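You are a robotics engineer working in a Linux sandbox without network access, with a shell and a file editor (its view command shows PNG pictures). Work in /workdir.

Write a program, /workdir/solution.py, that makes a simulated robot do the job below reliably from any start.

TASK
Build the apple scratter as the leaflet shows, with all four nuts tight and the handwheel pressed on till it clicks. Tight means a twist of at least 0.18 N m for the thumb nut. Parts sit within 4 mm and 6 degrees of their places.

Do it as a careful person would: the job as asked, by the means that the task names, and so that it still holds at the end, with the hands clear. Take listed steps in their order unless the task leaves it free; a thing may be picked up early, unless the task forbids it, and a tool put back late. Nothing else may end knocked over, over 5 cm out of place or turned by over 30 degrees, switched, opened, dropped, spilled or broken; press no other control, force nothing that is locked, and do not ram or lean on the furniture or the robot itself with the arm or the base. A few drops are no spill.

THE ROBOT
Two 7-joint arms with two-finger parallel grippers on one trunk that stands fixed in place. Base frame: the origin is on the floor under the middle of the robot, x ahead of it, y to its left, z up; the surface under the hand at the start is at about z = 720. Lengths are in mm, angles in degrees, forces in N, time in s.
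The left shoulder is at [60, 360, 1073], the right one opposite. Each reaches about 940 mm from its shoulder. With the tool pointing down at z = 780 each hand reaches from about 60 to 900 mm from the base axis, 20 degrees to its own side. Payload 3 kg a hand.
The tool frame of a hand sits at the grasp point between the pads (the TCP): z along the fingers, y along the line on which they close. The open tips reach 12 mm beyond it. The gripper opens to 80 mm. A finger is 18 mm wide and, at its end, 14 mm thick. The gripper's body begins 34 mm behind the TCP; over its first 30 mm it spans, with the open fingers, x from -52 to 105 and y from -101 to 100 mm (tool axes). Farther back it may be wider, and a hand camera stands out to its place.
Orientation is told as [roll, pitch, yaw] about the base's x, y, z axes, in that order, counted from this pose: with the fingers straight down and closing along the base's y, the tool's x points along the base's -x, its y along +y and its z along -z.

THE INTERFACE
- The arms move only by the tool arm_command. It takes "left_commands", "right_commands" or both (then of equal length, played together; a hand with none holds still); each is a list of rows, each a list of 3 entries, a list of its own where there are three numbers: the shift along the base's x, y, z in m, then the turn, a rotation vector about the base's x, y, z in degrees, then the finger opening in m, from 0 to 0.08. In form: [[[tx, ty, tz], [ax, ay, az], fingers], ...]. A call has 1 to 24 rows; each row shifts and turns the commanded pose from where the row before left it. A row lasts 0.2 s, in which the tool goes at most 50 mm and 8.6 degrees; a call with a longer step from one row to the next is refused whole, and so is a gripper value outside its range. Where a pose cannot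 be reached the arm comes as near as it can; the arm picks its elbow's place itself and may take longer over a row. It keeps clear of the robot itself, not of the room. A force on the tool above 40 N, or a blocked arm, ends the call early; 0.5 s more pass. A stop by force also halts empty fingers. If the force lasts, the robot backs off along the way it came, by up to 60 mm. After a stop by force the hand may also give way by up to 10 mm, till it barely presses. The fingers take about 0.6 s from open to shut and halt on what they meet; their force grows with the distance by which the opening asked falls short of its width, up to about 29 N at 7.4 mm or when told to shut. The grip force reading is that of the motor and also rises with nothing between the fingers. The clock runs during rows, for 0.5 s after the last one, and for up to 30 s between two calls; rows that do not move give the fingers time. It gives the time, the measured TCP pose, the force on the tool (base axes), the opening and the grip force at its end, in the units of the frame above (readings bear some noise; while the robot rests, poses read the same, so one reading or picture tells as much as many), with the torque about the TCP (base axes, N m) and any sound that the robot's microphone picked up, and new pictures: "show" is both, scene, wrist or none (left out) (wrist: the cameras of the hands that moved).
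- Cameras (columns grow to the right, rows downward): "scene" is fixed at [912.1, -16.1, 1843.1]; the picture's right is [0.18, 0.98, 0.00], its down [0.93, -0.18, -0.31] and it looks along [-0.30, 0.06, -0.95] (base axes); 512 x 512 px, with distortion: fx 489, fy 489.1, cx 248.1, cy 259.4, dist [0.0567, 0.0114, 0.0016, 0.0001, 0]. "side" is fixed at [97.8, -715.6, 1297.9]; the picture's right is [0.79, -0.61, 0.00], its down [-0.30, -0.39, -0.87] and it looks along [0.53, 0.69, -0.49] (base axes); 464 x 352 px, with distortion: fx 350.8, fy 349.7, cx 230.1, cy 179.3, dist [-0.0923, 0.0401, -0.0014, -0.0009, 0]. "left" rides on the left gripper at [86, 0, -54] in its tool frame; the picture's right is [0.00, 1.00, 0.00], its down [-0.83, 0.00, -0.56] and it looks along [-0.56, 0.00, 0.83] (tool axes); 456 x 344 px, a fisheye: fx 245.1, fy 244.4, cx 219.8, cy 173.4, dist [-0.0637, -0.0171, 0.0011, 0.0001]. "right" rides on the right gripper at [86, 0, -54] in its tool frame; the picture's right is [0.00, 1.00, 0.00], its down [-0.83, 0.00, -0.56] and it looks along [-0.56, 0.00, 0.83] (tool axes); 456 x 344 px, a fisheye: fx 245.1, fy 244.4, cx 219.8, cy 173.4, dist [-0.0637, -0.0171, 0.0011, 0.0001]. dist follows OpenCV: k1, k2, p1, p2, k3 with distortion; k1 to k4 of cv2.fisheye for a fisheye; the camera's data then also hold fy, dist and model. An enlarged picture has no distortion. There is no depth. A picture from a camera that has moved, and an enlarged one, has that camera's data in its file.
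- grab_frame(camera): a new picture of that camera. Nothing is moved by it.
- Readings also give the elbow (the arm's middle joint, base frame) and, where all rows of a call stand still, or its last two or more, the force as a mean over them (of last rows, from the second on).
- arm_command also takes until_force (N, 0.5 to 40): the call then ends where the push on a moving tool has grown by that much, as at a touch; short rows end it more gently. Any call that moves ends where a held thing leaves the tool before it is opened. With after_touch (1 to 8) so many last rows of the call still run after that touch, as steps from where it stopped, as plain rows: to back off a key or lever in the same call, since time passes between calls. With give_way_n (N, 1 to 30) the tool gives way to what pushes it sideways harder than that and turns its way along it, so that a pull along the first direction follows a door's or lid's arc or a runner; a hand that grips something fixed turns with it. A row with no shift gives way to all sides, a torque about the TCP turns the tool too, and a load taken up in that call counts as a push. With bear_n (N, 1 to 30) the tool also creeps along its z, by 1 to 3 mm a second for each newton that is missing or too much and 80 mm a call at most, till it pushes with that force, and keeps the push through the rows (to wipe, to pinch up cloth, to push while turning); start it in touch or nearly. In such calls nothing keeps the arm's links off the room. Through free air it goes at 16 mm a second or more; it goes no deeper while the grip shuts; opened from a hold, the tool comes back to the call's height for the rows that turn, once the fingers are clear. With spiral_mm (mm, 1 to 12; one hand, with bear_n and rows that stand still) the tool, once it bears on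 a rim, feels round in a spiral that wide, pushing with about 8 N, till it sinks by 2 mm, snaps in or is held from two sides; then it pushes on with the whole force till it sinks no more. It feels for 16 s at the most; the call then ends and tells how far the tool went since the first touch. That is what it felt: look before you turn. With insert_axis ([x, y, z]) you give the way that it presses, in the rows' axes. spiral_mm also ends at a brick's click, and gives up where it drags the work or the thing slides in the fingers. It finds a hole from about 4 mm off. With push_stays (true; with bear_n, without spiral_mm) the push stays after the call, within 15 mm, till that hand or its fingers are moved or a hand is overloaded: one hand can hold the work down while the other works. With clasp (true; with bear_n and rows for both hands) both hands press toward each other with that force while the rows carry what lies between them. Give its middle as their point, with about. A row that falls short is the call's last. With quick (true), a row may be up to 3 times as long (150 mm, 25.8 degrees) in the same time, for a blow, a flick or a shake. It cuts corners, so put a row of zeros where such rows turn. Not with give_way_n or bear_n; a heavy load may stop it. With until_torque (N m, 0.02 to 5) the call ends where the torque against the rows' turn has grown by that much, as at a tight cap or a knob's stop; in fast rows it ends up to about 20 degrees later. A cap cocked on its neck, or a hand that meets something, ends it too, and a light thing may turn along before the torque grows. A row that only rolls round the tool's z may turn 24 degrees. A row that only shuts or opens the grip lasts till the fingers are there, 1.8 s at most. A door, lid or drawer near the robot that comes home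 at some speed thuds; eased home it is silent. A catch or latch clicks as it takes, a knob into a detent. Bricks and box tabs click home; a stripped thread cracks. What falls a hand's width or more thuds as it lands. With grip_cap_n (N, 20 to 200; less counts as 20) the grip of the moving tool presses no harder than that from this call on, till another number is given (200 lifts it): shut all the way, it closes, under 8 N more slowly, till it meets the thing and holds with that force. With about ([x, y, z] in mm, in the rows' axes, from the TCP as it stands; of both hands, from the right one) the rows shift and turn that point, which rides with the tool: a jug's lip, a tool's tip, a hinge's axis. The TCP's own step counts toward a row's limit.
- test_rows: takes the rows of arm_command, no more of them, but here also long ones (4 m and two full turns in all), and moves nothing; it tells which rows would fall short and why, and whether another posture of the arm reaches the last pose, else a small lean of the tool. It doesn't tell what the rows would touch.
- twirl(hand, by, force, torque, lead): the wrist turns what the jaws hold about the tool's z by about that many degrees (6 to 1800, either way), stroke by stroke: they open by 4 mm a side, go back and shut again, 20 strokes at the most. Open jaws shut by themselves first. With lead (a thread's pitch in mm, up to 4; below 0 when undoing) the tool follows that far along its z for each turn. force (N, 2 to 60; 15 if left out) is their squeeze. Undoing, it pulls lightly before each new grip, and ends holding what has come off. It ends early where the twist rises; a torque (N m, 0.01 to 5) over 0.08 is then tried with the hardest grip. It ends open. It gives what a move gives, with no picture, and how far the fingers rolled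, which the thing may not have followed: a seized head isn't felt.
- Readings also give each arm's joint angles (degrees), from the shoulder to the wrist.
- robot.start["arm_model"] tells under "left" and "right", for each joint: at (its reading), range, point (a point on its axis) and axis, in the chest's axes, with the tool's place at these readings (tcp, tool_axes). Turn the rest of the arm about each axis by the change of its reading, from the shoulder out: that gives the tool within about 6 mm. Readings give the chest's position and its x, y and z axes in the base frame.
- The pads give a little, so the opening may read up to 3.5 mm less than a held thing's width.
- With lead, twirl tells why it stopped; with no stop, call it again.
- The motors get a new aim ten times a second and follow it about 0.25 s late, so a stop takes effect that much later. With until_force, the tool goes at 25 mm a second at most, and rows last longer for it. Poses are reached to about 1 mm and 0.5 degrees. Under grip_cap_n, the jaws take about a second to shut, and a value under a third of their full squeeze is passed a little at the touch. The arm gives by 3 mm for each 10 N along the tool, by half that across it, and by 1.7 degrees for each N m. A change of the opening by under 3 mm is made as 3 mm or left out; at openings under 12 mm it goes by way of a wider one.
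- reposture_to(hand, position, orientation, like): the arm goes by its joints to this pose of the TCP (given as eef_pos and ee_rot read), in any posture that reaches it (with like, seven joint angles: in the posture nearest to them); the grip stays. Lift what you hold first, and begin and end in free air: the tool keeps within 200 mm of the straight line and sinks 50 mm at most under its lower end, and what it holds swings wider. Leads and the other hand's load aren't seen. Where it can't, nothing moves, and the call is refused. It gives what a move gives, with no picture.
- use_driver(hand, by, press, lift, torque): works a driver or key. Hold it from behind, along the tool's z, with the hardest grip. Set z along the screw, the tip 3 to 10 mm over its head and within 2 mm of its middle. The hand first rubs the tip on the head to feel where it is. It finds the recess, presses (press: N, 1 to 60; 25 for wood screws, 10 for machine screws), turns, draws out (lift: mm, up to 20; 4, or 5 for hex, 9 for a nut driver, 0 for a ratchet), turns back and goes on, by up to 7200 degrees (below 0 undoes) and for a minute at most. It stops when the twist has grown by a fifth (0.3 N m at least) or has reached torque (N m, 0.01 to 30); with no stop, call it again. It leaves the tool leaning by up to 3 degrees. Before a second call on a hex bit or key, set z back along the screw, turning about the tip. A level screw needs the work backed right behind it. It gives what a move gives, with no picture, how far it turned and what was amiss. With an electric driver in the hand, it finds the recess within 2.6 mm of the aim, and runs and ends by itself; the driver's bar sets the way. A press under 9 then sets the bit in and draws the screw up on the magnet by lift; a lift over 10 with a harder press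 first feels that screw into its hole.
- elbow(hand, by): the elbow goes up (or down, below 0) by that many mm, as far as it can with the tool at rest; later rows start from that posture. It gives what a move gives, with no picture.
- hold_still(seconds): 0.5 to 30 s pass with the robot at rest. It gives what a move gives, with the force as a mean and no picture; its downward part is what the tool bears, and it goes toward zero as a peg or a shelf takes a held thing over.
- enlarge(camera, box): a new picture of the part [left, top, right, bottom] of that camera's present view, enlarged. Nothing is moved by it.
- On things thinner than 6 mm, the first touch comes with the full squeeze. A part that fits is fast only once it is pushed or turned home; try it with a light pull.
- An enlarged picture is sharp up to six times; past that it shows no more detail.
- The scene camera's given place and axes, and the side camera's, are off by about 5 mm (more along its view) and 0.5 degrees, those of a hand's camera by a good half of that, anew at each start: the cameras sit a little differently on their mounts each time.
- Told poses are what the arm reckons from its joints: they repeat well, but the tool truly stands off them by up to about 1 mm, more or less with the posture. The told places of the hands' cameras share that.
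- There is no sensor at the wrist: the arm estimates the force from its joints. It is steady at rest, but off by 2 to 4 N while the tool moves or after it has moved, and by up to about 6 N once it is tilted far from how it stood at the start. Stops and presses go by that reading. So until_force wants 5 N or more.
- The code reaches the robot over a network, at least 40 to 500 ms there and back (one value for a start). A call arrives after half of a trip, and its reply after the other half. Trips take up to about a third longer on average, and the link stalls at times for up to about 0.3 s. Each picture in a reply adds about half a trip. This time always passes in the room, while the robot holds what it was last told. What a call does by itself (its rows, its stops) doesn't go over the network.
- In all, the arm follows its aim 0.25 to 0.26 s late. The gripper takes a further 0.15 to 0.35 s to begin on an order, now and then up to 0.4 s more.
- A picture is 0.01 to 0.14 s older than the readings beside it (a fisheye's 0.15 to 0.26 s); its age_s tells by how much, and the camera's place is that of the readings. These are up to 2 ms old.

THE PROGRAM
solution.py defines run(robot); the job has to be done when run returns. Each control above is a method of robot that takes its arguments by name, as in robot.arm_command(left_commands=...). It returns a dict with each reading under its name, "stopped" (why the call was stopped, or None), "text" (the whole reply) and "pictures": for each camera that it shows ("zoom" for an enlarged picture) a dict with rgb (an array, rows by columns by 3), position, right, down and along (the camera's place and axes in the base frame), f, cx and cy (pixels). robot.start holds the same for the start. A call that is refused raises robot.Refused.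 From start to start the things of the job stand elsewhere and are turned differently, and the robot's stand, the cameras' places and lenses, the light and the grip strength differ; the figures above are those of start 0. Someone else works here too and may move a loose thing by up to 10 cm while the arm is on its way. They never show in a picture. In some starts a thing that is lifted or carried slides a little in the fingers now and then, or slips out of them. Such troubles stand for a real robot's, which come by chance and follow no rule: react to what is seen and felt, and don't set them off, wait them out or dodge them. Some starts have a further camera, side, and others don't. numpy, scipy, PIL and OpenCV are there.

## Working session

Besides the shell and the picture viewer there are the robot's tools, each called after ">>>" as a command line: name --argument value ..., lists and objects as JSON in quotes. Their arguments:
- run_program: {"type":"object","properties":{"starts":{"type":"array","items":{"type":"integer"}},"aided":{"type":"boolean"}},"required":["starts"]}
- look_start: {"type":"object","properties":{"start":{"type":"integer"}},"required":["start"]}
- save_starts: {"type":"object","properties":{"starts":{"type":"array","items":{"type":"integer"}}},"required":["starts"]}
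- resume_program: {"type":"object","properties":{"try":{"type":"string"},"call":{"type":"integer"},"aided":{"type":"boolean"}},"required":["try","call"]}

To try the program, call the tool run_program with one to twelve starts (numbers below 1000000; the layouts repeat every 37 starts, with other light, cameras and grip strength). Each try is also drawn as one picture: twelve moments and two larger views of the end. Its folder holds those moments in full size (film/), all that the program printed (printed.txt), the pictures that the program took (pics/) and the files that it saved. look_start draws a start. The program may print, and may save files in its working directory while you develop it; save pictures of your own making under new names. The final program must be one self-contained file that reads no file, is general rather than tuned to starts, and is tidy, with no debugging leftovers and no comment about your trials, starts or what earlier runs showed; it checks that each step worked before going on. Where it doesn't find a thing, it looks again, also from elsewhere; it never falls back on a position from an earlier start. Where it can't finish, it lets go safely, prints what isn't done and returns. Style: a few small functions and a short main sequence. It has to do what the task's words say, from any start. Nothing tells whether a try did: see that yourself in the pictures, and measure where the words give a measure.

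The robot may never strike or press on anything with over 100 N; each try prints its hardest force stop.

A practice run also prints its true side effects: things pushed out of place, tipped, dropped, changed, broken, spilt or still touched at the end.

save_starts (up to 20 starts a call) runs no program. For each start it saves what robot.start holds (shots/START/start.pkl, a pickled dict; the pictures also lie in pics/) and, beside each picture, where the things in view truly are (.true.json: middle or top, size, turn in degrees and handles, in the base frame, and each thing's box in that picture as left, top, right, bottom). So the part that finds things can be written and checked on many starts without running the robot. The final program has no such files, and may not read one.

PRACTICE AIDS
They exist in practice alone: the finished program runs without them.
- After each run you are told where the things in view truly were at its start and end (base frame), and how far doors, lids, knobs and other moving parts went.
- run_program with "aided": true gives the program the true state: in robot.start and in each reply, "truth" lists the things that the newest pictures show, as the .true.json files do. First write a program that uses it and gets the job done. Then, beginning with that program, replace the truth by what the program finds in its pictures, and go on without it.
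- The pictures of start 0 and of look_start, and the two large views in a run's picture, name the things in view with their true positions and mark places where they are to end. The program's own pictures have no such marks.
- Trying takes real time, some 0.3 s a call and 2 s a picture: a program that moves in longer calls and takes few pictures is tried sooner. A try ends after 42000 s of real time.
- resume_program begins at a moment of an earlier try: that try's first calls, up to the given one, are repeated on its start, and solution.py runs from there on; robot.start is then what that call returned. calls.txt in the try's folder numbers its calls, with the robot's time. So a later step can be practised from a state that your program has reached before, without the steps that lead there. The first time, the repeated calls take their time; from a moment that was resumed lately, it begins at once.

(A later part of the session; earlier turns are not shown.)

```bash
cd /workdir && cat dev/f_arm.py dev/g_plan.py
```

```text
# ---------------------------------------------------------------- the arms

def split(tool):
    """A tool pose as its place, its lean from straight down (a level rotation vector) and its yaw."""
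    axis = np.cross(-EZ, tool[:3, 2])
    lean = unit(axis) * np.degrees(np.arccos(np.clip(-tool[2, 2], -1, 1)))
    return np.r_[tool[:3, 3], lean[:2], heading(inv(nudge(np.r_[0, 0, 0, lean])) @ tool @ DOWN)]


def join(v):
    return nudge(np.r_[v[:5], 0]) @ pose(yaw=v[5]) @ DOWN


class Link:
    """The robot and its latest readings."""

    def __init__(self, robot):
        self.robot, self.readings, self.sounds = robot, dict(robot.start), ''

    def call(self, name, **arguments):
        reply = getattr(self.robot, name)(**arguments)
        self.readings.update(reply)
        self.sounds += str(reply.get('heard') or '')
        return reply


class Arm:
    def __init__(self, link, name):
        self.link, self.name = link, name
        self.side = 1 if name == 'left' else -1
        model = link.robot.start['arm_model'][name]
        self.shoulder = np.add(model['point'][0], link.robot.start['chest position'])
        self.lens = link.robot.start['pictures'][name]
        self.mount_error = Item([], np.eye(4), (3, 3, 3, 0.4, 0.4, 0.4))
        self.opening, self.shifts, self.failed = 80.0, [], []
        self.load, self.way = None, EZ

    def read(self, what):
        return self.link.readings[f'{self.name}_{what}']

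    @property
    def tool(self):
        return pose(*self.read('eef_pos'), *self.read('ee_rot')) @ DOWN

    def posture(self, tool):
        """Roughly where the wrist and the elbow would be, with the elbow up, and the last joint's angle."""
        hub, elbow = tool[:3, 3] - 207 * tool[:3, 2], self.shoulder + 150 * EZ
        for _ in range(3):
            back = unit(np.cross(tool[:3, 2], np.cross(elbow - hub, tool[:3, 2])))
            wrist = hub + 88 * back
            span, way = np.linalg.norm(wrist - self.shoulder), unit(wrist - self.shoulder)
            out = min(327, (span ** 2 + 327 ** 2 - 393 ** 2) / (2 * span))
            elbow = self.shoulder + out * way + np.sqrt(327 ** 2 - out ** 2) * unit(EZ - way[2] * way)
        twist = self.side * np.degrees(np.arctan2(back @ tool[:3, 1], back @ tool[:3, 0]))
        return wrist, elbow, (twist + 225) % 360 - 225

    def bearing(self, point):
        return np.degrees(np.arctan2(*(point[:2] - self.shoulder[:2])[::-1]))

    def over(self, tool, height):
        """The pose raised to at least that height, and shifted where the wrist would be too near or too far."""
        tool = raised(tool, max(0, height - tool[2, 3]))
        *out, up = self.posture(tool)[0] - self.shoulder
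        radius = np.linalg.norm(out)
        return pose(*(np.clip(radius, 270, np.sqrt(712 ** 2 - up ** 2)) / radius - 1) * np.array(out)) @ tool

    def straighten(self):
        """Brings the elbow back over the arm; it drifts aside as the tool is led about."""
        for _ in range(3):
            like, (wrist, _, twist) = list(self.read('joint angles')), self.posture(self.tool)
            if abs(like[2]) < 6:
                return
            like[0], like[2], like[6] = float(-self.side * self.bearing(wrist)), 0, float(twist)
            with contextlib.suppress(self.link.robot.Refused):
                self.link.call('reposture_to', hand=self.name, position=self.read('eef_pos'),
                               orientation=self.read('ee_rot'), like=like)

    def wound(self, tool):
        """The tool's pose split up, with the yaw counted within the last joint's range."""
        v = split(tool)
        near = self.bearing(v) + self.side * self.posture(tool)[2]
        v[5] = near + (v[5] - near + 180) % 360 - 180
        return v

    def path(self, start, goal, pace=40.0):
        a, b = self.wound(start), self.wound(goal)
        turn = np.linalg.norm(b[3:5] - a[3:5]) + abs(b[5] - a[5])
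        n = int(np.ceil(max(np.linalg.norm(b[:3] - a[:3]) / pace, turn / 8, 1)))
        shares = np.arange(1, n + 1) / n if n < 3 else np.r_[(np.arange(n) + 0.5) / n, 1]
        return [join(a + share * (b - a)) for share in shares]

    def rows(self, poses, start=None):
        poses = [self.tool if start is None else start] + list(poses)
        return [[((b[:3, 3] - a[:3, 3]) / 1000).tolist(), as_step(b @ inv(a))[3:].tolist(), self.opening / 1000]
                for a, b in zip(poses, poses[1:])]

    def send(self, poses, **options):
        """Runs through the poses; tells why the arm stopped early, if it did."""
        rows = self.rows(poses)
        for first in range(0, len(rows), 24):
            reply = self.link.call('arm_command', **{self.name + '_commands': rows[first:first + 24]}, **options)
            if reply['stopped']:
                return reply['stopped']
        return None

    def go(self, *goals, pace=40.0, rest=1, **options):
        poses = [self.tool]
        for goal in goals:
            poses += self.path(poses[-1], goal, pace)
        return self.send(poses[1:] + poses[-1:] * rest, **options)

    def off(self, goal):
        return np.abs(as_step(inv(goal) @ self.tool)).max()

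    def must_go(self, *goals, within=4, **options):
        for route in (goals, goals[-1:]):
            stopped = self.go(*route, **options)
            if stopped:
                raise Trouble(f'the {self.name} hand was stopped: {stopped}')
            if self.off(goals[-1]) < within:
                return
        raise Trouble(f'the {self.name} hand falls short')

    def reaches(self, *goals):
        reply = self.link.call('test_rows', **{self.name + '_commands': self.rows(goals)})
        return 'every row is in reach' in reply['text']

    def settle(self, goal, within=0.35, tries=4):
        """Brings the tool to the goal closely; a fading shake frees the joints from their friction."""
        for _ in range(tries):
            error = as_step(inv(goal) @ self.tool)
            if np.abs(error[:3]).max() < within and np.abs(error[3:]).max() < 0.6 * within:
                return
            shake = [goal @ nudge(k * np.array([1.2, 1.2, 0, 0.4, 0.4, 0.7])) for k in (1, -0.75, 0.5, -0.3, 0.15, 0, 0)]
            if self.send(self.path(self.tool, goal, 10) + shake):
                break
        if self.off(goal) > 1.5:
            raise Trouble(f'the {self.name} hand falls short')

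    def fingers(self, opening, **options):
        self.opening = opening
        self.send([self.tool] * 3, **options)
        return self.read('finger_gap')

    def view(self, picture):
        """The told places of camera and tool differ by a steady shift, which is taken off the camera's."""
        self.shifts.append(View(picture).tool[:3, 3] - self.tool[:3, 3])
        place = picture['position'] - np.median(self.shifts, axis=0)
        return View({**picture, 'position': place}, self.mount_error, self.read('finger_gap'))

    def look(self, points=None):
        """A picture of the hand's camera; enlarged around the points, if they leave room for that."""
        if points is None:
            return self.view(self.link.call('grab_frame', camera=self.name)['pictures'][self.name])
        camera = self.tool @ MOUNT
        wide = View({**self.lens, **dict(zip(('right', 'down', 'along', 'position'), camera[:3].T))}, self.mount_error)
        pixels, size = wide.project(points), np.array(wide.rgb.shape[1::-1])
        low, high = pixels.min(0).clip(0, size), pixels.max(0).clip(0, size)
        half = max((high - low).max() / 2 + 6, 38)
        if half > size[1] / 2:
            return self.look()
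        middle = np.clip((low + high) / 2, half, size - half)
        box = np.r_[middle - half, middle + half].astype(int).tolist()
        return self.view(self.link.call('enlarge', camera=self.name, box=box)['pictures']['zoom'])


# ---------------------------------------------------------------- planning

# The leaflet's steps, and the parts' places on the base, whose name plate is at -y.
STEPS = ('dish', 'cheek', 'cheek', 'bush', 'bush', 'board', 'board', 'drum', 'rail', 'rail', 'hopper',
         'nut', 'nut', 'nut', 'nut', 'wheel')
SEATS = dict(dish=[pose(z=15)], cheek=[pose(60, 0, 20), pose(-60, 0, 20, yaw=180)],
             bush=[pose(x, 0, 94) for x in (60, -60)], board=[pose(0, y, 60) for y in (38, -38)], drum=[pose(z=113)],
             rail=[pose(x, 0, 120) for x in (60, -60)], hopper=[pose(z=142)],
             nut=[pose(x, y, 150, yaw=-90 * np.sign(y)) for x, y in RODS], wheel=[pose(89.5, 0, 113, pitch=90)])
HALF_TURNS = [pose(), pose(yaw=180)]
ALL_ROUND = [pose(yaw=yaw) for yaw in range(0, 360, 15)]
SYMMETRIES = dict(dish=HALF_TURNS, cheek=[pose()], bush=HALF_TURNS, board=HALF_TURNS, rail=HALF_TURNS, nut=ALL_ROUND,
                  drum=[pose(roll=roll) for roll in (0, 10, -10, 20, -20)], hopper=HALF_TURNS, wheel=[pose()])
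SEAT_TURNS = {**SYMMETRIES, 'nut': [pose(yaw=yaw) for yaw in range(-30, 31, 15)], 'wheel': ALL_ROUND}

# slack: how far off the hand may be when it shuts, since the shutting fingers then draw the part to their middle.
Hold = collections.namedtuple('Hold', 'pose slack opening width cost')
Move = collections.namedtuple('Move', 'score arm part hold tool goal seat', defaults=[None] * 4)


def holds(places, yaws, opening, width, leans=(0,), slacks=((0, 0),), cost=0.0):
    """Ways to hold a part. A lean turns the tool about the fingers' line; above zero it raises the camera."""
    found = []
    for (x, y, z), yaw, lean, (aside, cant) in itertools.product(places, yaws, leans, slacks):
        gap = 80 if aside else opening
        sink = 12 * np.cos(np.radians(lean)) + 9 * np.sin(np.radians(abs(lean))) - 12
        height = max(z, 13.5 + (gap / 2 + 14) * np.radians(abs(cant))) if cant else z
        where = pose(x, y, height + sink, yaw=yaw) @ pose(np.clip(0.3 * lean, -6, 6), pitch=lean) @ DOWN
        found.append(Hold(where, pose(y=aside, roll=cant), gap, width,
                          cost + abs(lean) / 40 + abs(aside) / 48 + abs(cant) / 16))
    return found


# Holds by which a part can go into the scratter, and further ones by which it can be moved on the table.
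FITTING = dict(dish=holds([(-41.2, -22, 25)], [90], 24, 3) + holds([(-41.2, 22, 25)], [-90], 24, 3)
               + holds([(0, -61.2, 25)], [0, 180], 24, 3, cost=0.5),
               cheek=holds([(0, -23, 88)], [90], 30, 20) + holds([(0, 23, 88)], [-90], 30, 20),
               bush=holds([(0, 0, 23)], [90], 38, 26), board=holds([(0, 0, 70)], [0], 22, 8),
               drum=holds([(103, 0, 0)], [0], 30, 9.8),
               rail=holds([(0, -56, 15)], [90], 32, 20) + holds([(0, -56, 15)], [-90], 32, 20, cost=1),
               hopper=holds([(0, 0, 50)], [0], 80, 77.5), nut=holds([(0, 0, 22)], [0], 38, 26.4),
               wheel=holds([(0, 0, 22.5)], [0, 20, -20, 40, -40], 40, 26))
LEANS = (0, 10, -10, 20, -20, 15, -15, 25, -25, 30, 35, 40)
SLACKS = list(itertools.product((0, 24, -24), (0, 8, -8)))
FETCHING = dict(dish=holds([(-41.2, y, 25) for y in (-22, 0, 22)], [90, -90], 24, 3, LEANS[:5])
                + holds([(0, -61.2, 25)], [0, 180], 24, 3, LEANS[:5]),
                cheek=holds([(0, -23, 88), (0, 23, 88)], [90, -90], 30, 20, LEANS[:5]),
                bush=holds([(0, 0, 23)], [90], 38, 26, LEANS, SLACKS) + holds([(0, 0, 23)], [0], 44, 26, LEANS, SLACKS, 2),
                rail=holds([(0, 0, 15)], [90], 32, 20, LEANS, SLACKS)
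                + holds([(0, -45, 15)], [90, -90], 32, 20, LEANS, SLACKS, 0.5)
                + holds([(0, -64, 15)], [90, -90], 32, 20, LEANS, SLACKS, 1.5),
                hopper=FITTING['hopper'] + holds([(0, -35, 50)], [0, 180], 24, 5.2, LEANS[:5], cost=2),
                nut=holds([(0, 0, 21)], [0], 38, 26.4, LEANS, SLACKS), board=[], drum=[],
                wheel=holds([(0, 0, 22.5)], range(0, 360, 20), 40, 26, LEANS)
                + [hold for a in range(0, 360, 72)
                   for hold in holds([carry(pose(yaw=a), (32, 0, 13.5))], [a, a + 180], 16, 7.4, LEANS, cost=4)])
ENOUGH, AMPLE = 2.0, 12.0
SPOTS = np.array(list(itertools.product(range(340, 740, 20), range(-520, 521, 20))), float)


def cloud(parts):
    return np.vstack([carry(part.pose, part.shape.skin) for part in parts])


def from_line(points, a, b):
    share = np.clip((points - a) @ (b - a) / ((b - a) @ (b - a) + 1e-9), 0, 1)
    return np.linalg.norm(points - a - share[:, None] * (b - a), axis=1)


def freedom(arm, tool, way=EZ):
    """How far the arm is from the end of its reach and of its last joint's range, on the scale of a clearance."""
    wrist, _, twist = arm.posture(tool)
    far, near = (np.linalg.norm(wrist + back * way - arm.shoulder) for back in (0, 75))
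    if any(np.abs(as_step(inv(tool) @ failed)).max() < 8 for failed in arm.failed):
        return -AMPLE
    return min((719 - far) / 2, (near - 218) / 2, (119 - twist) / 2, (twist + 209) / 2,
               (arm.side * tool[1, 3] + 260) / 6, AMPLE)


def room(arm, tool, opening, points, way=EZ, wanted=-np.inf):
    """The least clearance of hand and wrist from the points and the table, at the tool's pose and on the way there."""
    least = freedom(arm, tool, way)
    if least < max(wanted, 0):
        return least if least >= 0 else least - AMPLE
    wrist, elbow, _ = arm.posture(tool)
    high = points[points[:, 2] > wrist[2] - 100]
    knuckle = wrist + 78 * unit(np.cross(tool[:3, 2], wrist - tool[:3, 3]))
    limbs = (*carry(tool, [(0, 0, -150), (0, 0, -245)]), 48), (wrist, knuckle, 54), (knuckle, elbow, 50)
    least = min(least, carry(tool, HAND[1].corners)[:, 2].min() - TABLE - 5,
                *(from_line(high, a, b).min(initial=999) - radius for a, b, radius in limbs))
    points = points[np.abs(points - tool[:3, 3]).max(1) < 220]
    for back in (0, 20, 45, 80) if least >= wanted else ():
        local = carry(inv(tool), points - back * way)
        local = local[((local > [-70, -115, -150]) & (local < [125, 115, 25])).all(1)]
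        for shape, at in gripper(opening) if len(local) else ():
            clearance = shape.distance(carry(inv(at), local)).min()
            least = min(least, clearance if clearance > 0 else clearance - AMPLE / 2)
    return least


def roomiest(arm, grasp, opening, where, turns, points, way=EZ, wanted=-np.inf):
    """The score and the pose of the turn that leaves most room; of equals, the one with the easiest posture."""
    best = -np.inf, where
    for turn in turns:
        tool = where @ turn @ grasp
        if np.linalg.norm(tool[:3, 3] - 207 * tool[:3, 2] - arm.shoulder) < 812 or best[0] == wanted == -np.inf:
            strain = abs(arm.posture(tool)[2] + 20) / 600 + tilt(turn) * way[2] / 10 + (1 - way[2]) * (1 - tool[2, 0]) * 3
            score = room(arm, tool, opening, points, way, max(wanted, best[0]) + strain) - strain
            best = max(best, (score, where @ turn), key=lambda option: option[0])
    return best


class Bench:
    """What stands where: the base, the (kind, pose on the base) built onto it, the loose parts and the fixtures."""

    def __init__(self, base, built=(), loose=(), fixed=()):
        self.base, self.built, self.loose, self.fixed = base, list(built), list(loose), list(fixed)
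        self.thread = None  # how far the last nut has yet to go, till it is tight

    def copy(self):
        return Bench(self.base, self.built, self.loose, self.fixed)

    def standing(self, stands=True):
        fixed = [part for part in self.fixed if stands or part.kind == 'leaflet']
        return [Part('base', self.base)] + [Part(kind, self.base @ at) for kind, at in self.built] + fixed

    def things(self, but=None):
        return self.standing() + [part for part in self.loose if part is not but]

    def around(self):
        """The bodies that may hide the scratter."""
        return [part.body for part in self.fixed + self.loose]

    def scratter(self, spread=(2, 2, 0.7, 0.05, 0.05, 1)):
        return Item([(SHAPES[kind], at) for kind, at in [('base', np.eye(4))] + self.built], self.base, spread)

    def stand(self, where):
        self.base = pose(*where[:2, 3], np.clip(where[2, 3], TABLE - 1.5, TABLE + 1.5), yaw=heading(where))

    def free_seats(self, kind):
        taken = [at[:3, 3] for other, at in self.built if other == kind]
        return [seat for seat in SEATS[kind] if not any(np.linalg.norm(seat[:3, 3] - t) < 20 for t in taken)]

    def way(self, kind):
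        """The direction from which such a part goes into its seat."""
        return self.base[:3, 0] if kind == 'wheel' else EZ


def take(arm, part, hold, points, wanted=-np.inf):
    """The best way to take the part up by this hold, as a move without a goal."""
    grasp = hold.pose @ hold.slack
    score, turned = roomiest(arm, grasp, hold.opening, part.pose, SYMMETRIES[part.kind], points, EZ, wanted + hold.cost)
    own = carry(inv(grasp), part.shape.skin)
    if score > wanted and min(shape.distance(carry(inv(at), own)).min() for shape, at in gripper(hold.opening)) < -1.5:
        score = -np.inf
    return Move(score - hold.cost, arm, part, hold, turned @ grasp)


def put(move, where, turns, points, way=EZ):
    """The score and the pose of the best way to leave the part of the move there."""
    return roomiest(move.arm, move.hold.pose, min(80, move.hold.width + 12), where, turns, points, way)


def best_fitting(arms, bench, parts):
    """The move with most room that takes one of the parts to a free seat."""
    best, rank = None, -np.inf
    for part in parts:
        points = cloud(bench.things(but=part))
        moves = [take(arm, part, hold, points) for arm in arms for hold in FITTING[part.kind]]
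        for move, seat in itertools.product(sorted(moves, key=lambda move: -move.score), bench.free_seats(part.kind)):
            if move.score + 0.1 * (move.score + AMPLE) > rank:
                score, goal = put(move, bench.base @ seat, SEAT_TURNS[part.kind], points, bench.way(part.kind))
                worth = min(score, move.score) + 0.1 * (score + move.score)
                if worth > rank:
                    best, rank = move._replace(score=min(score, move.score), goal=goal, seat=inv(bench.base) @ goal), worth
    return best


def best_fetching(arms, bench, part):
    """The way with most room to take the part up by any hold."""
    points, best = cloud(bench.things(but=part)), Move(-AMPLE / 2, None, part)
    for hold, arm in itertools.product(sorted(FETCHING[part.kind], key=lambda hold: hold.cost), arms):
        if best.score < AMPLE - 2 - hold.cost:
            best = max(best, take(arm, part, hold, points, best.score), key=lambda move: move.score)
    return best


def free_spots(bench, part):
    """Poses on the table for the part; those well clear of everything and near the scratter come first."""
    tree, low = cKDTree(cloud(bench.things(but=part))[:, :2]), part.shape.skin[:, :2]
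    footprint = low[np.unique((low / 20).round(), axis=0, return_index=True)[1]]
    yaws = np.arange(0, 360, 45)
    prints = np.array([SPOTS[:, None] + footprint @ pose(yaw=-yaw)[:2, :2] for yaw in yaws])
    gaps = tree.query(prints)[0].min(2)
    worth = np.minimum(gaps, 100) - 0.1 * np.linalg.norm(SPOTS - bench.base[:2, 3], axis=1)
    worth[(gaps < 25) | (prints[..., 0].min(2) < 315) | (np.abs(prints[..., 1]).max(2) > 560)] = -np.inf
    while worth.max() > -np.inf:
        turn, spot = np.unravel_index(worth.argmax(), worth.shape)
        yield pose(*SPOTS[spot], TABLE, yaw=yaws[turn])
        worth[turn, np.linalg.norm(SPOTS - SPOTS[spot], axis=1) < 70] = -np.inf


def laid_out(arms, bench, move, later):
    """How well the part can be laid down where it is easy to fit later, and the move with that goal."""
    points, best = cloud(bench.things(but=move.part)), (-np.inf, move)
    for spot in itertools.islice(free_spots(bench, move.part), 120):
        score, goal = put(move, spot, [np.eye(4)], points)
        if score > best[0]:
            then = later.copy()
            then.loose.remove(move.part)
            score = min(score, best_fitting(arms, then, [Part(move.part.kind, goal)]).score + 3)
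            best = max(best, (score, move._replace(goal=goal)), key=lambda option: option[0])
        if best[0] > AMPLE / 2:
            break
    return best


def awkward(arms, bench):
    """The moves that will lack room in their turn, each with the bench of that time."""
    bench = bench.copy()
    for kind in STEPS[len(bench.built):]:
        move = best_fitting(arms, bench, [part for part in bench.loose if part.kind == kind])
        if move:
            if move.score < ENOUGH:
                yield move, bench.copy()
            bench.loose.remove(move.part)
            bench.built.append((kind, move.seat))


def next_move(arms, bench):
    """Lays out a part that lies awkwardly, if this is a good time for it; else fits the leaflet's next part."""
    fetches = [(best_fetching(arms, bench, direct.part), direct, later) for direct, later in awkward(arms, bench)]
    for move, direct, later in sorted(fetches, key=lambda entry: -entry[0].score):
        if move.arm and move.score > direct.score and (
                move.score >= ENOUGH or move.score >= best_fetching(arms, later, move.part).score):
            score, move = laid_out(arms, bench, move, later)
            if score > max(direct.score + 3, 0):
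                return move
    kind = STEPS[len(bench.built)]
    move = best_fitting(arms, bench, [part for part in bench.loose if part.kind == kind])
    if not move or move.score < -AMPLE / 2:
        raise Trouble(f'no way to take a {kind} to its place')
    return move
```

```bash
cd /workdir && cat dev/h_look.py dev/j_main.py dev/xlog.py
```

```text
# ---------------------------------------------------------------- looking round

def withdraw(arm, height=1010):
    """Backs the hand out the way it came, then lifts it above everything."""
    if arm.way[2] < 1:
        arm.go(pose(*70 * arm.way) @ arm.tool, pace=15)
    arm.way = EZ
    if arm.tool[2, 3] < height:
        arm.must_go(arm.over(arm.tool, height), within=25, pace=30, rest=0)


def park(arm):
    goal = pose(400, 480 * arm.side, 1080) @ DOWN
    if arm.off(goal) > 10:
        withdraw(arm)
        arm.opening = 80
        arm.must_go(goal, within=10, pace=48)
        arm.straighten()


def alone(arms, arm):
    """Gets the other arm out of this one's way."""
    park(arms[arms[0] is arm])
    withdraw(arm, 0)
    return arm


def views_from(arm, stations):
    withdraw(arm)
    arm.opening, views = 80, []
    for station in stations:
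        arm.must_go(arm.over(station @ DOWN, 0), within=40, pace=48, rest=3)
        views.append(arm.look())
        arm.straighten()
    return views


def tour(arms, attempt):
    """Pictures of the whole bench; each attempt looks from other places."""
    yaw, ahead = ((0, 0), (-150, 20), (-70, 50), (70, 50))[attempt % 4]
    return [view for arm in arms for view in views_from(alone(arms, arm), [
        pose(x + ahead, arm.side * y, 1080, yaw=arm.side * yaw) for x, y in ((360, 430), (640, 430), (640, 110), (360, 110))])]


def calibrate(arms, base):
    """Both cameras look down on the base from four sides, which tells how they sit on their mounts."""
    views = [view for arm in arms[::-1] for view in views_from(alone(arms, arm), [
        pose(*base[:2, 3], 1010, yaw=arm.side * yaw) for yaw in (80, 0, -80, -160)])]
    item = single('base', base, (3, 3, 0, 0, 0, 3))
    refine(views, [item], (), [arm.mount_error for arm in arms], rounds=(5, 4, 3, 2, 1.5, 1, 0.7))
    return item.pose, views


def by_name_plate(arm, base):
    """The base's pose, turned so that the bright name plate lies at -y."""
    for turned in sorted((base, base @ pose(yaw=180)), key=lambda where: abs(carry(where, (0, -190, 0))[0] - 470)):
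        views_from(arm, [turned @ pose(0, -190, 290, yaw=90)])
        view = arm.look(carry(turned, [(-82, -105, 0), (82, -105, 20)]))
        middle, ends = (view.sample(carry(turned, np.stack(np.meshgrid(x, -105, np.arange(7, 16)), -1)[0]))[..., 1].mean()
                        for x in (np.arange(-36, 37), np.r_[-78:-52, 53:79]))
        if middle + 6 > 1.3 * (ends + 6):
            return turned
        if middle + 6 < 1.15 * (ends + 6):
            return turned @ pose(yaw=180)
    raise Trouble('the name plate was not made out')


def find_loose(bench, views):
    """Finds the parts that are still to be fitted; tells whether all of them were found."""
    bench.loose, wanted = [], collections.Counter(STEPS[len(bench.built):])
    for kind in LOOKS:
        if wanted[kind]:
            bench.loose += find(kind, wanted[kind], views, bench.standing(stands=False) + bench.loose)
    for part in bench.loose:
        stand = dict(board='rack', drum='cradle').get(part.kind)
        if stand and not any(np.linalg.norm((other.pose - part.pose)[:3, 3]) < 15 for other in bench.fixed):
            bench.fixed.append(Part(stand, part.pose))
    return len(bench.loose) == sum(wanted.values())


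def first_survey(arms):
    for attempt in range(4):
        views = tour(arms, attempt)
        for base in find('base', 1, views, []):
            where, close = calibrate(arms, base.pose)
            bench = Bench(by_name_plate(arms[0], where))
            bench.fixed = find('leaflet', 1, views + close, bench.standing())
            if not find_loose(bench, views + close):
                survey(arms, bench, attempt + 1)
            return bench
    raise Trouble('the base was not found')


def survey(arms, bench, attempt):
    """Looks the bench over anew, and from elsewhere too while something is missing."""
    views = []
    for more in range(3):
        views += tour(arms, attempt + more)
        scratter = bench.scratter(FLAT)
        search(views, scratter, [], np.array([12, 12, 0, 0, 0, 4]), 1.5)
        refine(views, [scratter], rounds=(2, 1))
        bench.stand(scratter.pose)
        if find_loose(bench, views):
            return


# ---------------------------------------------------------------- the job

def carry_out(arms, bench, move):
    arm, kind = alone(arms, move.arm), move.part.kind
    pick(bench, move)
    if move.seat is None:
        return lay_down(arm, bench, move.goal)
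    insert(arm, bench, move.seat)
    if kind == 'nut':
        return start_nut(arm, bench, move.seat)
    if kind == 'wheel':
        press_wheel(arms, arm, bench)
    confirm(arm, bench, kind, move.seat)


def build(arms, bench):
    for _ in range(3 * len(STEPS)):
        if bench.thread is not None:
            tighten(arms, bench)
        elif len(bench.built) < len(STEPS):
            carry_out(arms, bench, next_move(arms, bench))


def clear_hands(arms, bench):
    """Puts back what a hand still holds, and parks both arms."""
    for arm in sorted(arms, key=lambda arm: arm.load is not None):
        with contextlib.suppress(Trouble, arm.link.robot.Refused):
            if arm.load:
                check_grip(arm)
                withdraw(arm)
                lay_down(arm, bench, arm.load.home)
        with contextlib.suppress(Trouble, arm.link.robot.Refused):
            park(arm)


def run(robot):
    link, bench = Link(robot), None
    arms = [Arm(link, name) for name in HANDS]
    for attempt in range(14):
        try:
            if bench:
                survey(arms, bench, attempt - 1)
            bench = bench or first_survey(arms)
            build(arms, bench)
        except (Trouble, robot.Refused) as trouble:
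            print('Trouble:', trouble)
        clear_hands(arms, bench)
        undone = ['a tight nut'] * bool(bench and bench.thread is not None) + list(STEPS[len(bench.built) if bench else 0:])
        if not undone:
            return print('The scratter is built.')
    print('Not done:', ', '.join(undone))


import pickle, time, sys, traceback
import warnings; warnings.simplefilter('ignore')
np.set_printoptions(suppress=True,precision=2,linewidth=220)
_log=open('log.txt','w',buffering=1); _S=dict(n=0,calls=0,t=0,link=None,arms=None,bench=None)
def log(*a): print(f'[{_S["calls"]} {_S["t"]:.0f}s]',*a,file=_log)
def show(m): return '(%.1f %.1f %.1f | %.1f %.1f %.1f)'%(*m[:3,3],*Rotation.from_matrix(m[:3,:3]).as_euler('xyz',degrees=True))
def draw(view,items,others=(),label=''):
    im=(255*(view.rgb[:,:,::-1]/255)**.75).astype(np.uint8).copy()
    for e in gather([view],items,others,2):
        w=e.nearest(np.zeros(e.count),max(0.4,e.pixel))[1]
        for q,k in zip(view.project(e.points),w):
            cv2.circle(im,(int(q[0]*16),int(q[1]*16)),12,(255,255,0) if k>.4 else (255,0,255),-1,cv2.LINE_AA,4)
    cv2.putText(im,label,(3,14),0,.45,(0,255,255))
    return im
_call=Link.call
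def _logged(self,name,**a):
    try: r=_call(self,name,**a)
    except self.robot.Refused as e: log('REFUSED',name,str(e)[:200]); raise
    _S['calls']+=1; _S['t']=r.get('time_s',_S['t'])
    if name not in('enlarge','test_rows') and (r.get('stopped') or r.get('heard')):
        h='left' if 'left_commands' in a or a.get('hand')=='left' else 'right'
        log('     ',name,'in',[f.name for f in traceback.extract_stack()[-5:-1] if f.name not in('send','go','w')][-2:],'STOP',str(r.get('stopped'))[:160],'heard',r.get('heard'),'F',r.get(h+'_force'),'T',r.get(h+'_ft_torque'),'at',r.get(h+'_eef_pos'))
    if name=='test_rows' and 'every row' not in r['text']: log('      test_rows',r['text'][:200])
    return r
Link.call=_logged
_refine=refine
def refine(views,items,others=(),mounts=(),rounds=(1.0,0.5)):
    before=[i.pose.copy() for i in items]
    _refine(views,items,others,mounts,rounds)
    f=sys._getframe(1); who=f.f_code.co_name
    if who=='fit_turned': return
    if who=='feel':
        if f.f_locals['item'] is f.f_locals['still']: return
        items=[f.f_locals['still'],f.f_locals['slid']]; before=[f.f_locals['tool']]*2; who+=' gap %.1f'%f.f_locals['arm'].read('finger_gap')
    if who=='sight': before=[f.f_locals['part'].pose]
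    if who=='aim': before=[f.f_locals['bench'].base,before[1]]
    _S['n']+=1
    log(f'   #{_S["n"]} {who}',*[f'{as_step(inv(b)@i.pose)} m={i.match:.2f}/{i.seen:.2f}' for b,i in zip(before,items)],*[as_step(m.pose) for m in mounts])
    if len(views)==1: cv2.imwrite(f'd{_S["n"]:03d}.jpg',draw(views[0],items[-1:] if who.startswith('feel') else items,others,f'{_S["n"]} {who}'),[1,88])
def _wrap(name,before=None,after=None):
    real=globals()[name]
    def w(*a,**k):
        if before: before(*a,**k)
        try: r=real(*a,**k)
        except Trouble as e:
            if not getattr(e,'seen',0): e.seen=1; log('TROUBLE in',name,e); _state()
            raise
        if after: after(r,*a,**k)
        return r
    globals()[name]=w
def _state():
    b,arms=_S['bench'],_S['arms']
    if b: pickle.dump(dict(base=b.base,built=b.built,thread=b.thread,loose=[(p.kind,p.pose) for p in b.loose],fixed=[(p.kind,p.pose) for p in b.fixed],mounts=[a.mount_error.pose for a in arms],shifts=[a.shifts for a in arms],openings=[a.opening for a in arms]),open(f'state_{_S["calls"]}.pkl','wb'))
def _co(arms,bench,m):
    _S.update(arms=arms,bench=bench); _state()
    log(f'{"FIT" if m.seat is not None else "STAGE"} {m.part.kind} {m.arm.name} score {m.score:.1f} from {show(m.part.pose)} tool {show(m.tool@DOWN)} open {m.hold.opening} to {show(m.goal)}')
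_wrap('carry_out',_co)
_wrap('tighten',lambda arms,b:(_state(),log('TIGHTEN',b.built[-1][1][:2,3],[window(a,b,b.built[-1][1]) for a in arms])))
_wrap('nut_height',after=lambda r,*a:log('      height %.2f'%r))
_wrap('off_seat',after=lambda r,arm,b,seat:log('      off seat',as_step(inv(b.base@seat)@arm.tool@arm.load.grip),'F',arm.read('force')))
_wrap('close_in',after=lambda r,arms,d:log('      close_in',d,[round(float(np.dot(a.read('force'),a.way)),1) for a in arms]))
def _fl(r,b,views):
    log('FOUND',r,'base',show(b.base),' '.join(f'{p.kind}({p.pose[0,3]:.0f},{p.pose[1,3]:.0f},{heading(p.pose):.0f})' for p in b.loose+b.fixed))
    if not r or b.built: pickle.dump([dict(picture={**v.lens,'rgb':np.uint8(v.rgb)},mount=v.mount_error.pose) for v in views],open(f'views_{_S["calls"]}.pkl','wb'))
_wrap('find_loose',after=_fl)
_wrap('travel',after=lambda r,arm,b,g:log('      joints',np.round(arm.read('joint angles'))))
for _n in ('next_move','survey','first_survey','lay_down','park'): _wrap(_n)
_run=run
def run(robot):
    t=time.process_time()
    try: _run(robot)
    except Exception: log('CRASH',traceback.format_exc()); raise
    log('END cpu %.0f'%(time.process_time()-t))
```

```bash
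cd /workdir && cat dev/i_act.py
```

```text
# ---------------------------------------------------------------- taking and placing parts

# How far from its seat a part first meets the scratter.
ENTRY = dict(dish=5, cheek=141, bush=26, board=60, drum=36, rail=41, hopper=19, nut=11, wheel=20.5)
THREAD_TOP, PITCH = 7.3, 1.25
SURE = 0.45


class Load:
    """A part in the fingers: its pose in the tool's frame, the gap that it leaves, and where it came from."""

    def __init__(self, kind, grip, width, home):
        self.kind, self.shape, self.grip, self.width, self.home = kind, SHAPES[kind], grip, width, home


def travel(arm, bench, goal):
    """Up, across above everything near the way, and down to the goal."""
    start, points = arm.tool, cloud(bench.things())
    bulk = [carry(at, shape.corners) for shape, at in gripper(80)]
    bulk += [carry(arm.load.grip, arm.load.shape.corners)] if arm.load else []
    offsets = np.vstack([np.vstack([np.vstack(bulk) @ tool[:3, :3].T, arm.posture(tool)[0] - tool[:3, 3]])
                         for tool in [start] + arm.path(start, goal)])
    near = from_line(points[:, :2], start[:2, 3], goal[:2, 3]) < np.linalg.norm(offsets[:, :2], axis=1).max() + 50
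    height = max(points[near, 2].max(initial=TABLE + 50) - offsets[:, 2].min() + 20, goal[2, 3])
    over_start, over_goal = arm.over(start, height), arm.over(goal, height)
    arm.must_go(over_start, over_start, over_goal, within=25, pace=32, rest=0)
    arm.straighten()
    arm.must_go(goal, pace=32, rest=3)


def sight(arm, part, others):
    """Measures from close by where the part lies."""
    view = arm.look(carry(part.pose, part.shape.corners))
    item = single(part.kind, part.pose, (3, 3, 0.3, 0, 0, 3 * (part.kind != 'nut')))
    search([view], item, others, np.array([6, 6, 0, 0, 0, min(5, 300 / part.shape.size) * (part.kind != 'nut')]))
    item.guess = item.pose
    refine([view], [item], others)
    if item.match < SURE:
        raise Trouble(f'the {part.kind} is not where it was')
    part.pose = item.pose


def holding(arm):
    return arm.opening == 0 and abs(arm.read('finger_gap') + 0.8 - arm.load.width) < min(3.5, arm.load.width - 1.5)


def check_grip(arm):
    if not holding(arm):
        kind, arm.load = arm.load.kind, None
        raise Trouble(f'the {kind} is not in the fingers')


def feel(arm, others):
    """Measures how the load lies in the fingers; tells by how much it has slid."""
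    check_grip(arm)
    load, tool = arm.load, arm.tool
    view = arm.look(carry(tool @ load.grip, load.shape.corners))
    still, slid = (Item([(load.shape, load.grip)], tool, (2, 1, 2, 0.5, 3, 0.7)) for _ in range(2))
    search([view], slid, others, np.array([7, 0, 5, 0, 9, 0]), 1.0)
    slid.guess = slid.pose
    for item in (still, slid):
        refine([view], [item], others, rounds=(2, 1, 0.5))
    shift = inv(tool) @ (slid if slid.match > still.match + 0.02 else still).pose
    load.grip = shift @ load.grip
    return np.abs(as_step(shift)).max()


def descend(arm, tool):
    """Comes down to the pose, feeling for anything in the way; tells whether it got there."""
    if arm.go(raised(tool, 22), until_force=8):
        return False
    arm.settle(raised(tool, 22), 0.5)
    return not arm.go(tool, pace=4, rest=2, until_force=7)


def pick(bench, move):
    arm, part, hold = move.arm, move.part, move.hold
    others, grasp = [other.body for other in bench.things(but=part)], inv(part.pose) @ move.tool
    arm.opening = hold.opening
    travel(arm, bench, raised(move.tool, 70))
    sight(arm, part, others)
    tool = part.pose @ grasp
    if not (arm.reaches(tool) and descend(arm, tool)):
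        arm.failed.append(move.tool)
        raise Trouble(f'the hand does not get at the {part.kind}')
    if part.kind == 'drum':
        arm.fingers(14)
        arm.go(tool @ pose(x=5.3), pace=2, rest=2)
    arm.fingers(0)
    arm.load = Load(part.kind, inv(arm.tool) @ tool @ inv(hold.pose), hold.width, tool @ inv(hold.pose))
    if not holding(arm):
        arm.fingers(hold.opening)
    check_grip(arm)
    bench.loose.remove(part)
    arm.must_go(raised(arm.tool, 30), pace=8, rest=3)
    feel(arm, others)


def release(arm):
    arm.fingers(min(80, arm.load.width + 12))
    arm.load = None


def lay_down(arm, bench, where):
    """Puts the load on the table, or back into its stand."""
    load = arm.load
    travel(arm, bench, raised(where, 45) @ inv(load.grip))
    feel(arm, [other.body for other in bench.things()])
    arm.settle(raised(where, 25) @ inv(load.grip), 0.6)
    if not arm.go(raised(where, 4) @ inv(load.grip), pace=4, rest=0, until_force=6):
        arm.go(raised(where, -2) @ inv(load.grip), pace=1, until_force=6)
    bench.loose.append(Part(load.kind, where))
    release(arm)
    arm.must_go(raised(arm.tool, 70), pace=20, rest=3)
    sight(arm, bench.loose[-1], [other.body for other in bench.things(but=bench.loose[-1])])


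def over_seat(arm, bench, seat, height):
    """The tool's pose that holds the load so far out of its seat."""
    return pose(*height * bench.way(arm.load.kind)) @ bench.base @ seat @ inv(arm.load.grip)


def off_seat(arm, bench, seat):
    return (arm.tool @ arm.load.grip - bench.base @ seat)[:3, 3] @ bench.way(arm.load.kind)


def aim(arm, bench, seat, height, ranges=None):
    """Holds the load before its seat and measures both the load and the scratter in one picture."""
    arm.settle(over_seat(arm, bench, seat, height))
    view, load = arm.look(), arm.load
    scratter, held = bench.scratter(), Item([(load.shape, load.grip)], arm.tool, (0.7, 0.3, 0.7, 0.1, 1, 0.3))
    if ranges:
        search([view], scratter, bench.around() + held.bodies, np.array(ranges), 1.0)
        scratter.guess = scratter.pose
    refine([view], [scratter, held], bench.around(), rounds=(2, 1, 0.6))
    if scratter.match < SURE:
        raise Trouble('the scratter is not where it was')
    bench.stand(scratter.pose)
    load.grip = inv(arm.tool) @ held.pose @ load.grip


def insert(arm, bench, seat):
    """Takes the load into its seat; where it lands on a rim, tries again a little aside."""
    kind, others = arm.load.kind, [thing.body for thing in bench.things()]
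    entry, end = ENTRY[kind], dict(nut=THREAD_TOP, wheel=4).get(kind, 0)
    travel(arm, bench, over_seat(arm, bench, seat, entry + (55 if kind == 'wheel' else 20)))
    arm.way = bench.way(kind)
    feel(arm, others)
    aim(arm, bench, seat, entry + 15, (6, 6, 0, 0, 0, 2))
    for aside in ((0, 0), (0, 0), (0.6, 0), (-0.6, 0), (0, 0.6), (0, -0.6)):
        aim(arm, bench, seat, entry + 5)
        aim(arm, bench, seat, entry + 5)
        target = seat @ pose(*aside)
        arm.settle(over_seat(arm, bench, target, entry + 3))
        stopped = arm.go(over_seat(arm, bench, target, entry - 4), pace=2, rest=2, until_force=6)
        if not stopped and feel(arm, others) < 2:
            arm.go(pose(*(end - 3 - off_seat(arm, bench, seat)) * arm.way) @ arm.tool, pace=5, until_force=8)
        feel(arm, others)
        if off_seat(arm, bench, seat) < end + 2:
            return
        arm.must_go(pose(*(entry + 5 - off_seat(arm, bench, seat)) * arm.way) @ arm.tool, until_force=15)
        feel(arm, others)
    raise Trouble(f'the {kind} does not go in')


def seen_off_seat(arm, bench, kind, seat, spread, points=None):
    """By a new picture, the step from its seat to where the part is, and how well it was made out."""
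    view, scratter, item = arm.look(points), bench.scratter(), single(kind, bench.base @ seat, spread)
    refine([view], [scratter, item], bench.around(), rounds=(2, 1, 0.6))
    return as_step(inv(scratter.pose @ seat) @ item.pose), item.match


def confirm(arm, bench, kind, seat):
    """Lets go of the fitted part, draws back and looks whether it sits in its place."""
    release(arm)
    arm.must_go(pose(*70 * arm.way) @ arm.tool, pace=15, rest=3)
    arm.way = EZ
    step, match = seen_off_seat(arm, bench, kind, seat, (2, 2, 2, 1, 1, 1))
    if match < 0.7 * SURE or np.linalg.norm(step[:3]) > 3.8 or np.linalg.norm(step[3:]) > 5:
        raise Trouble(f'the {kind} does not sit in its place')
    bench.built.append((kind, seat))


# ---------------------------------------------------------------- nuts and handwheel

def on_nut(bench, seat, height, yaw):
    """The tool's pose on a nut that is so high above its seat; at yaw 0 the camera is on the outer side."""
    return bench.base @ pose(*seat[:2, 3], seat[2, 3] + height + 23, yaw=yaw - 90 * np.sign(seat[1, 3])) @ DOWN


def window(arm, bench, seat):
    """The yaws from which and to which the hand can turn the nut, clear of the funnel."""
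    yaws = [yaw for yaw in range(45, -46, -5) if freedom(arm, on_nut(bench, seat, 0, yaw)) > 1.5]
    return (yaws[0], yaws[-1]) if yaws else (0, 0)


def start_nut(arm, bench, seat):
    """Turns the held nut onto the first thread and lets go of it."""
    now = as_step(inv(on_nut(bench, seat, 0, 0)) @ arm.tool)[5]
    turn = max(0, -window(arm, bench, seat)[1] - now)
    arm.go(arm.tool @ pose(yaw=turn))
    release(arm)
    bench.built.append(('nut', seat))
    bench.thread = THREAD_TOP - PITCH * turn / 360


def nut_height(arm, bench, seat, expected):
    """Measures where the scratter stands, and how high the nut stands above its seat."""
    view = arm.look(carry(bench.base @ seat, list(itertools.product((-26, 26), (-26, 26), (-16, 32)))))
    rest = Bench(bench.base, bench.built[:-1]).scratter((1.5, 1.5, 0.5, 0.05, 0.05, 0.3))
    nut = single('nut', bench.base @ raised(seat, expected), (0.4, 0.4, 2, 0, 0, 0))
    refine([view], [rest], nut.bodies, rounds=(2, 1, 0.5))
    nut.pose = rest.pose @ raised(seat, expected)
    search([view], nut, rest.bodies, np.array([0.5, 0.5, 4, 0, 0, 0]), 0.5)
    nut.guess = nut.pose
    refine([view], [nut], rest.bodies)
    if nut.match < SURE:
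        raise Trouble('the nut is not on its rod')
    bench.stand(rest.pose)
    return (nut.pose - rest.pose @ seat)[2, 3]


def strokes(sweep):
    """Rows that grip the nut, turn it, let go, turn back and follow it down."""
    zero, turns = [0, 0, 0], [[0, 0, sweep / 4]] * 4
    return ([[zero, zero, 0]] + [[zero, np.negative(turn).tolist(), 0] for turn in turns] + [[zero, zero, 0.034]]
            + [[zero, turn, 0.034] for turn in turns] + [[[0, 0, -PITCH * sweep / 360e3], zero, 0.034]])


def run_down(arm, bench, seat, first, last):
    """Turns the nut down by quick strokes till it is nearly home."""
    for turn in itertools.count():
        arm.settle(on_nut(bench, seat, bench.thread, first), 1.0)
        if turn % 4 == 0:
            nut_height(arm, bench, seat, bench.thread)
        count = min(2, int((bench.thread - 0.4) / (PITCH * (first - last) / 360)))
        if count < 1:
            return
        arm.link.call('arm_command', **{arm.name + '_commands': strokes(first - last) * count})
        bench.thread -= count * PITCH * (first - last) / 360


def tighten(arms, bench):
    """Runs the last nut down, twists it tight and looks whether it is home."""
    seat = bench.built[-1][1]
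    arm = alone(arms, max(arms, key=lambda arm: np.subtract(*window(arm, bench, seat)) + 35 * (arm.tool[2, 3] < 950)))
    first, last = window(arm, bench, seat)
    arm.opening = 34
    if np.linalg.norm((arm.tool - on_nut(bench, seat, bench.thread, 0))[:3, 3]) > 10:
        travel(arm, bench, on_nut(bench, seat, 40, first))
        arm.must_go(on_nut(bench, seat, bench.thread, first), until_force=8)
    run_down(arm, bench, seat, first, last)
    for _ in range(40):
        reply = arm.link.call('twirl', hand=arm.name, by=min(60, first - last), lead=PITCH, torque=0.3)
        arm.settle(on_nut(bench, seat, 0, first), 1.0)
        if 'torque asked for' in str(reply['stopped']) and nut_height(arm, bench, seat, 0) < 2:
            arm.must_go(raised(arm.tool, 40), pace=15)
            bench.thread = None
            return
    raise Trouble('the nut does not get tight')


def back_up(arm, bench):
    """Sets the open fingertips against the cheek opposite the handwheel."""
    points, way = cloud(bench.things()), -bench.base[:3, 0]
    tools = [bench.base @ pose(-70, 0, 110, pitch=-lean) @ pose(z=12, yaw=yaw) @ DOWN
             for lean in (60, 50, 70, 40) for yaw in (0, 180)]
    tool = max(tools, key=lambda tool: room(arm, pose(*20 * way) @ tool, 40, points, way))
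    arm.opening = 40
    travel(arm, bench, pose(*50 * way) @ tool)
    arm.way = way
    arm.must_go(pose(*16 * way) @ tool, pace=10, rest=2)
    arm.go(pose(*2 * way) @ tool, pace=2, until_force=5)


def close_in(arms, distance):
    """Moves both hands toward what lies between them; the one that only backs it goes less far."""
    rows = {arm.name + '_commands': arm.rows([pose(*-distance * (1 if arm.load else 0.65) * arm.way) @ arm.tool] * 4)
            for arm in arms}
    return arms[0].link.call('arm_command', **rows)['stopped']


def press_wheel(arms, arm, bench):
    """Presses the wheel on against the other hand, a little harder each time, till it clicks."""
    other, link, depth = arms[arms[0] is arm], arm.link, 0
    link.sounds = ''
    back_up(other, bench)
    while 'snap' not in link.sounds and depth < 40 and abs(np.dot(arm.read('force'), arm.way)) < 36:
        depth += 1.5
        if close_in(arms, 1.5):
            depth = 0
            break
    close_in(arms, -depth - 2)
    withdraw(other)
    if 'snap' not in link.sounds:
        raise Trouble('the handwheel did not click')
```

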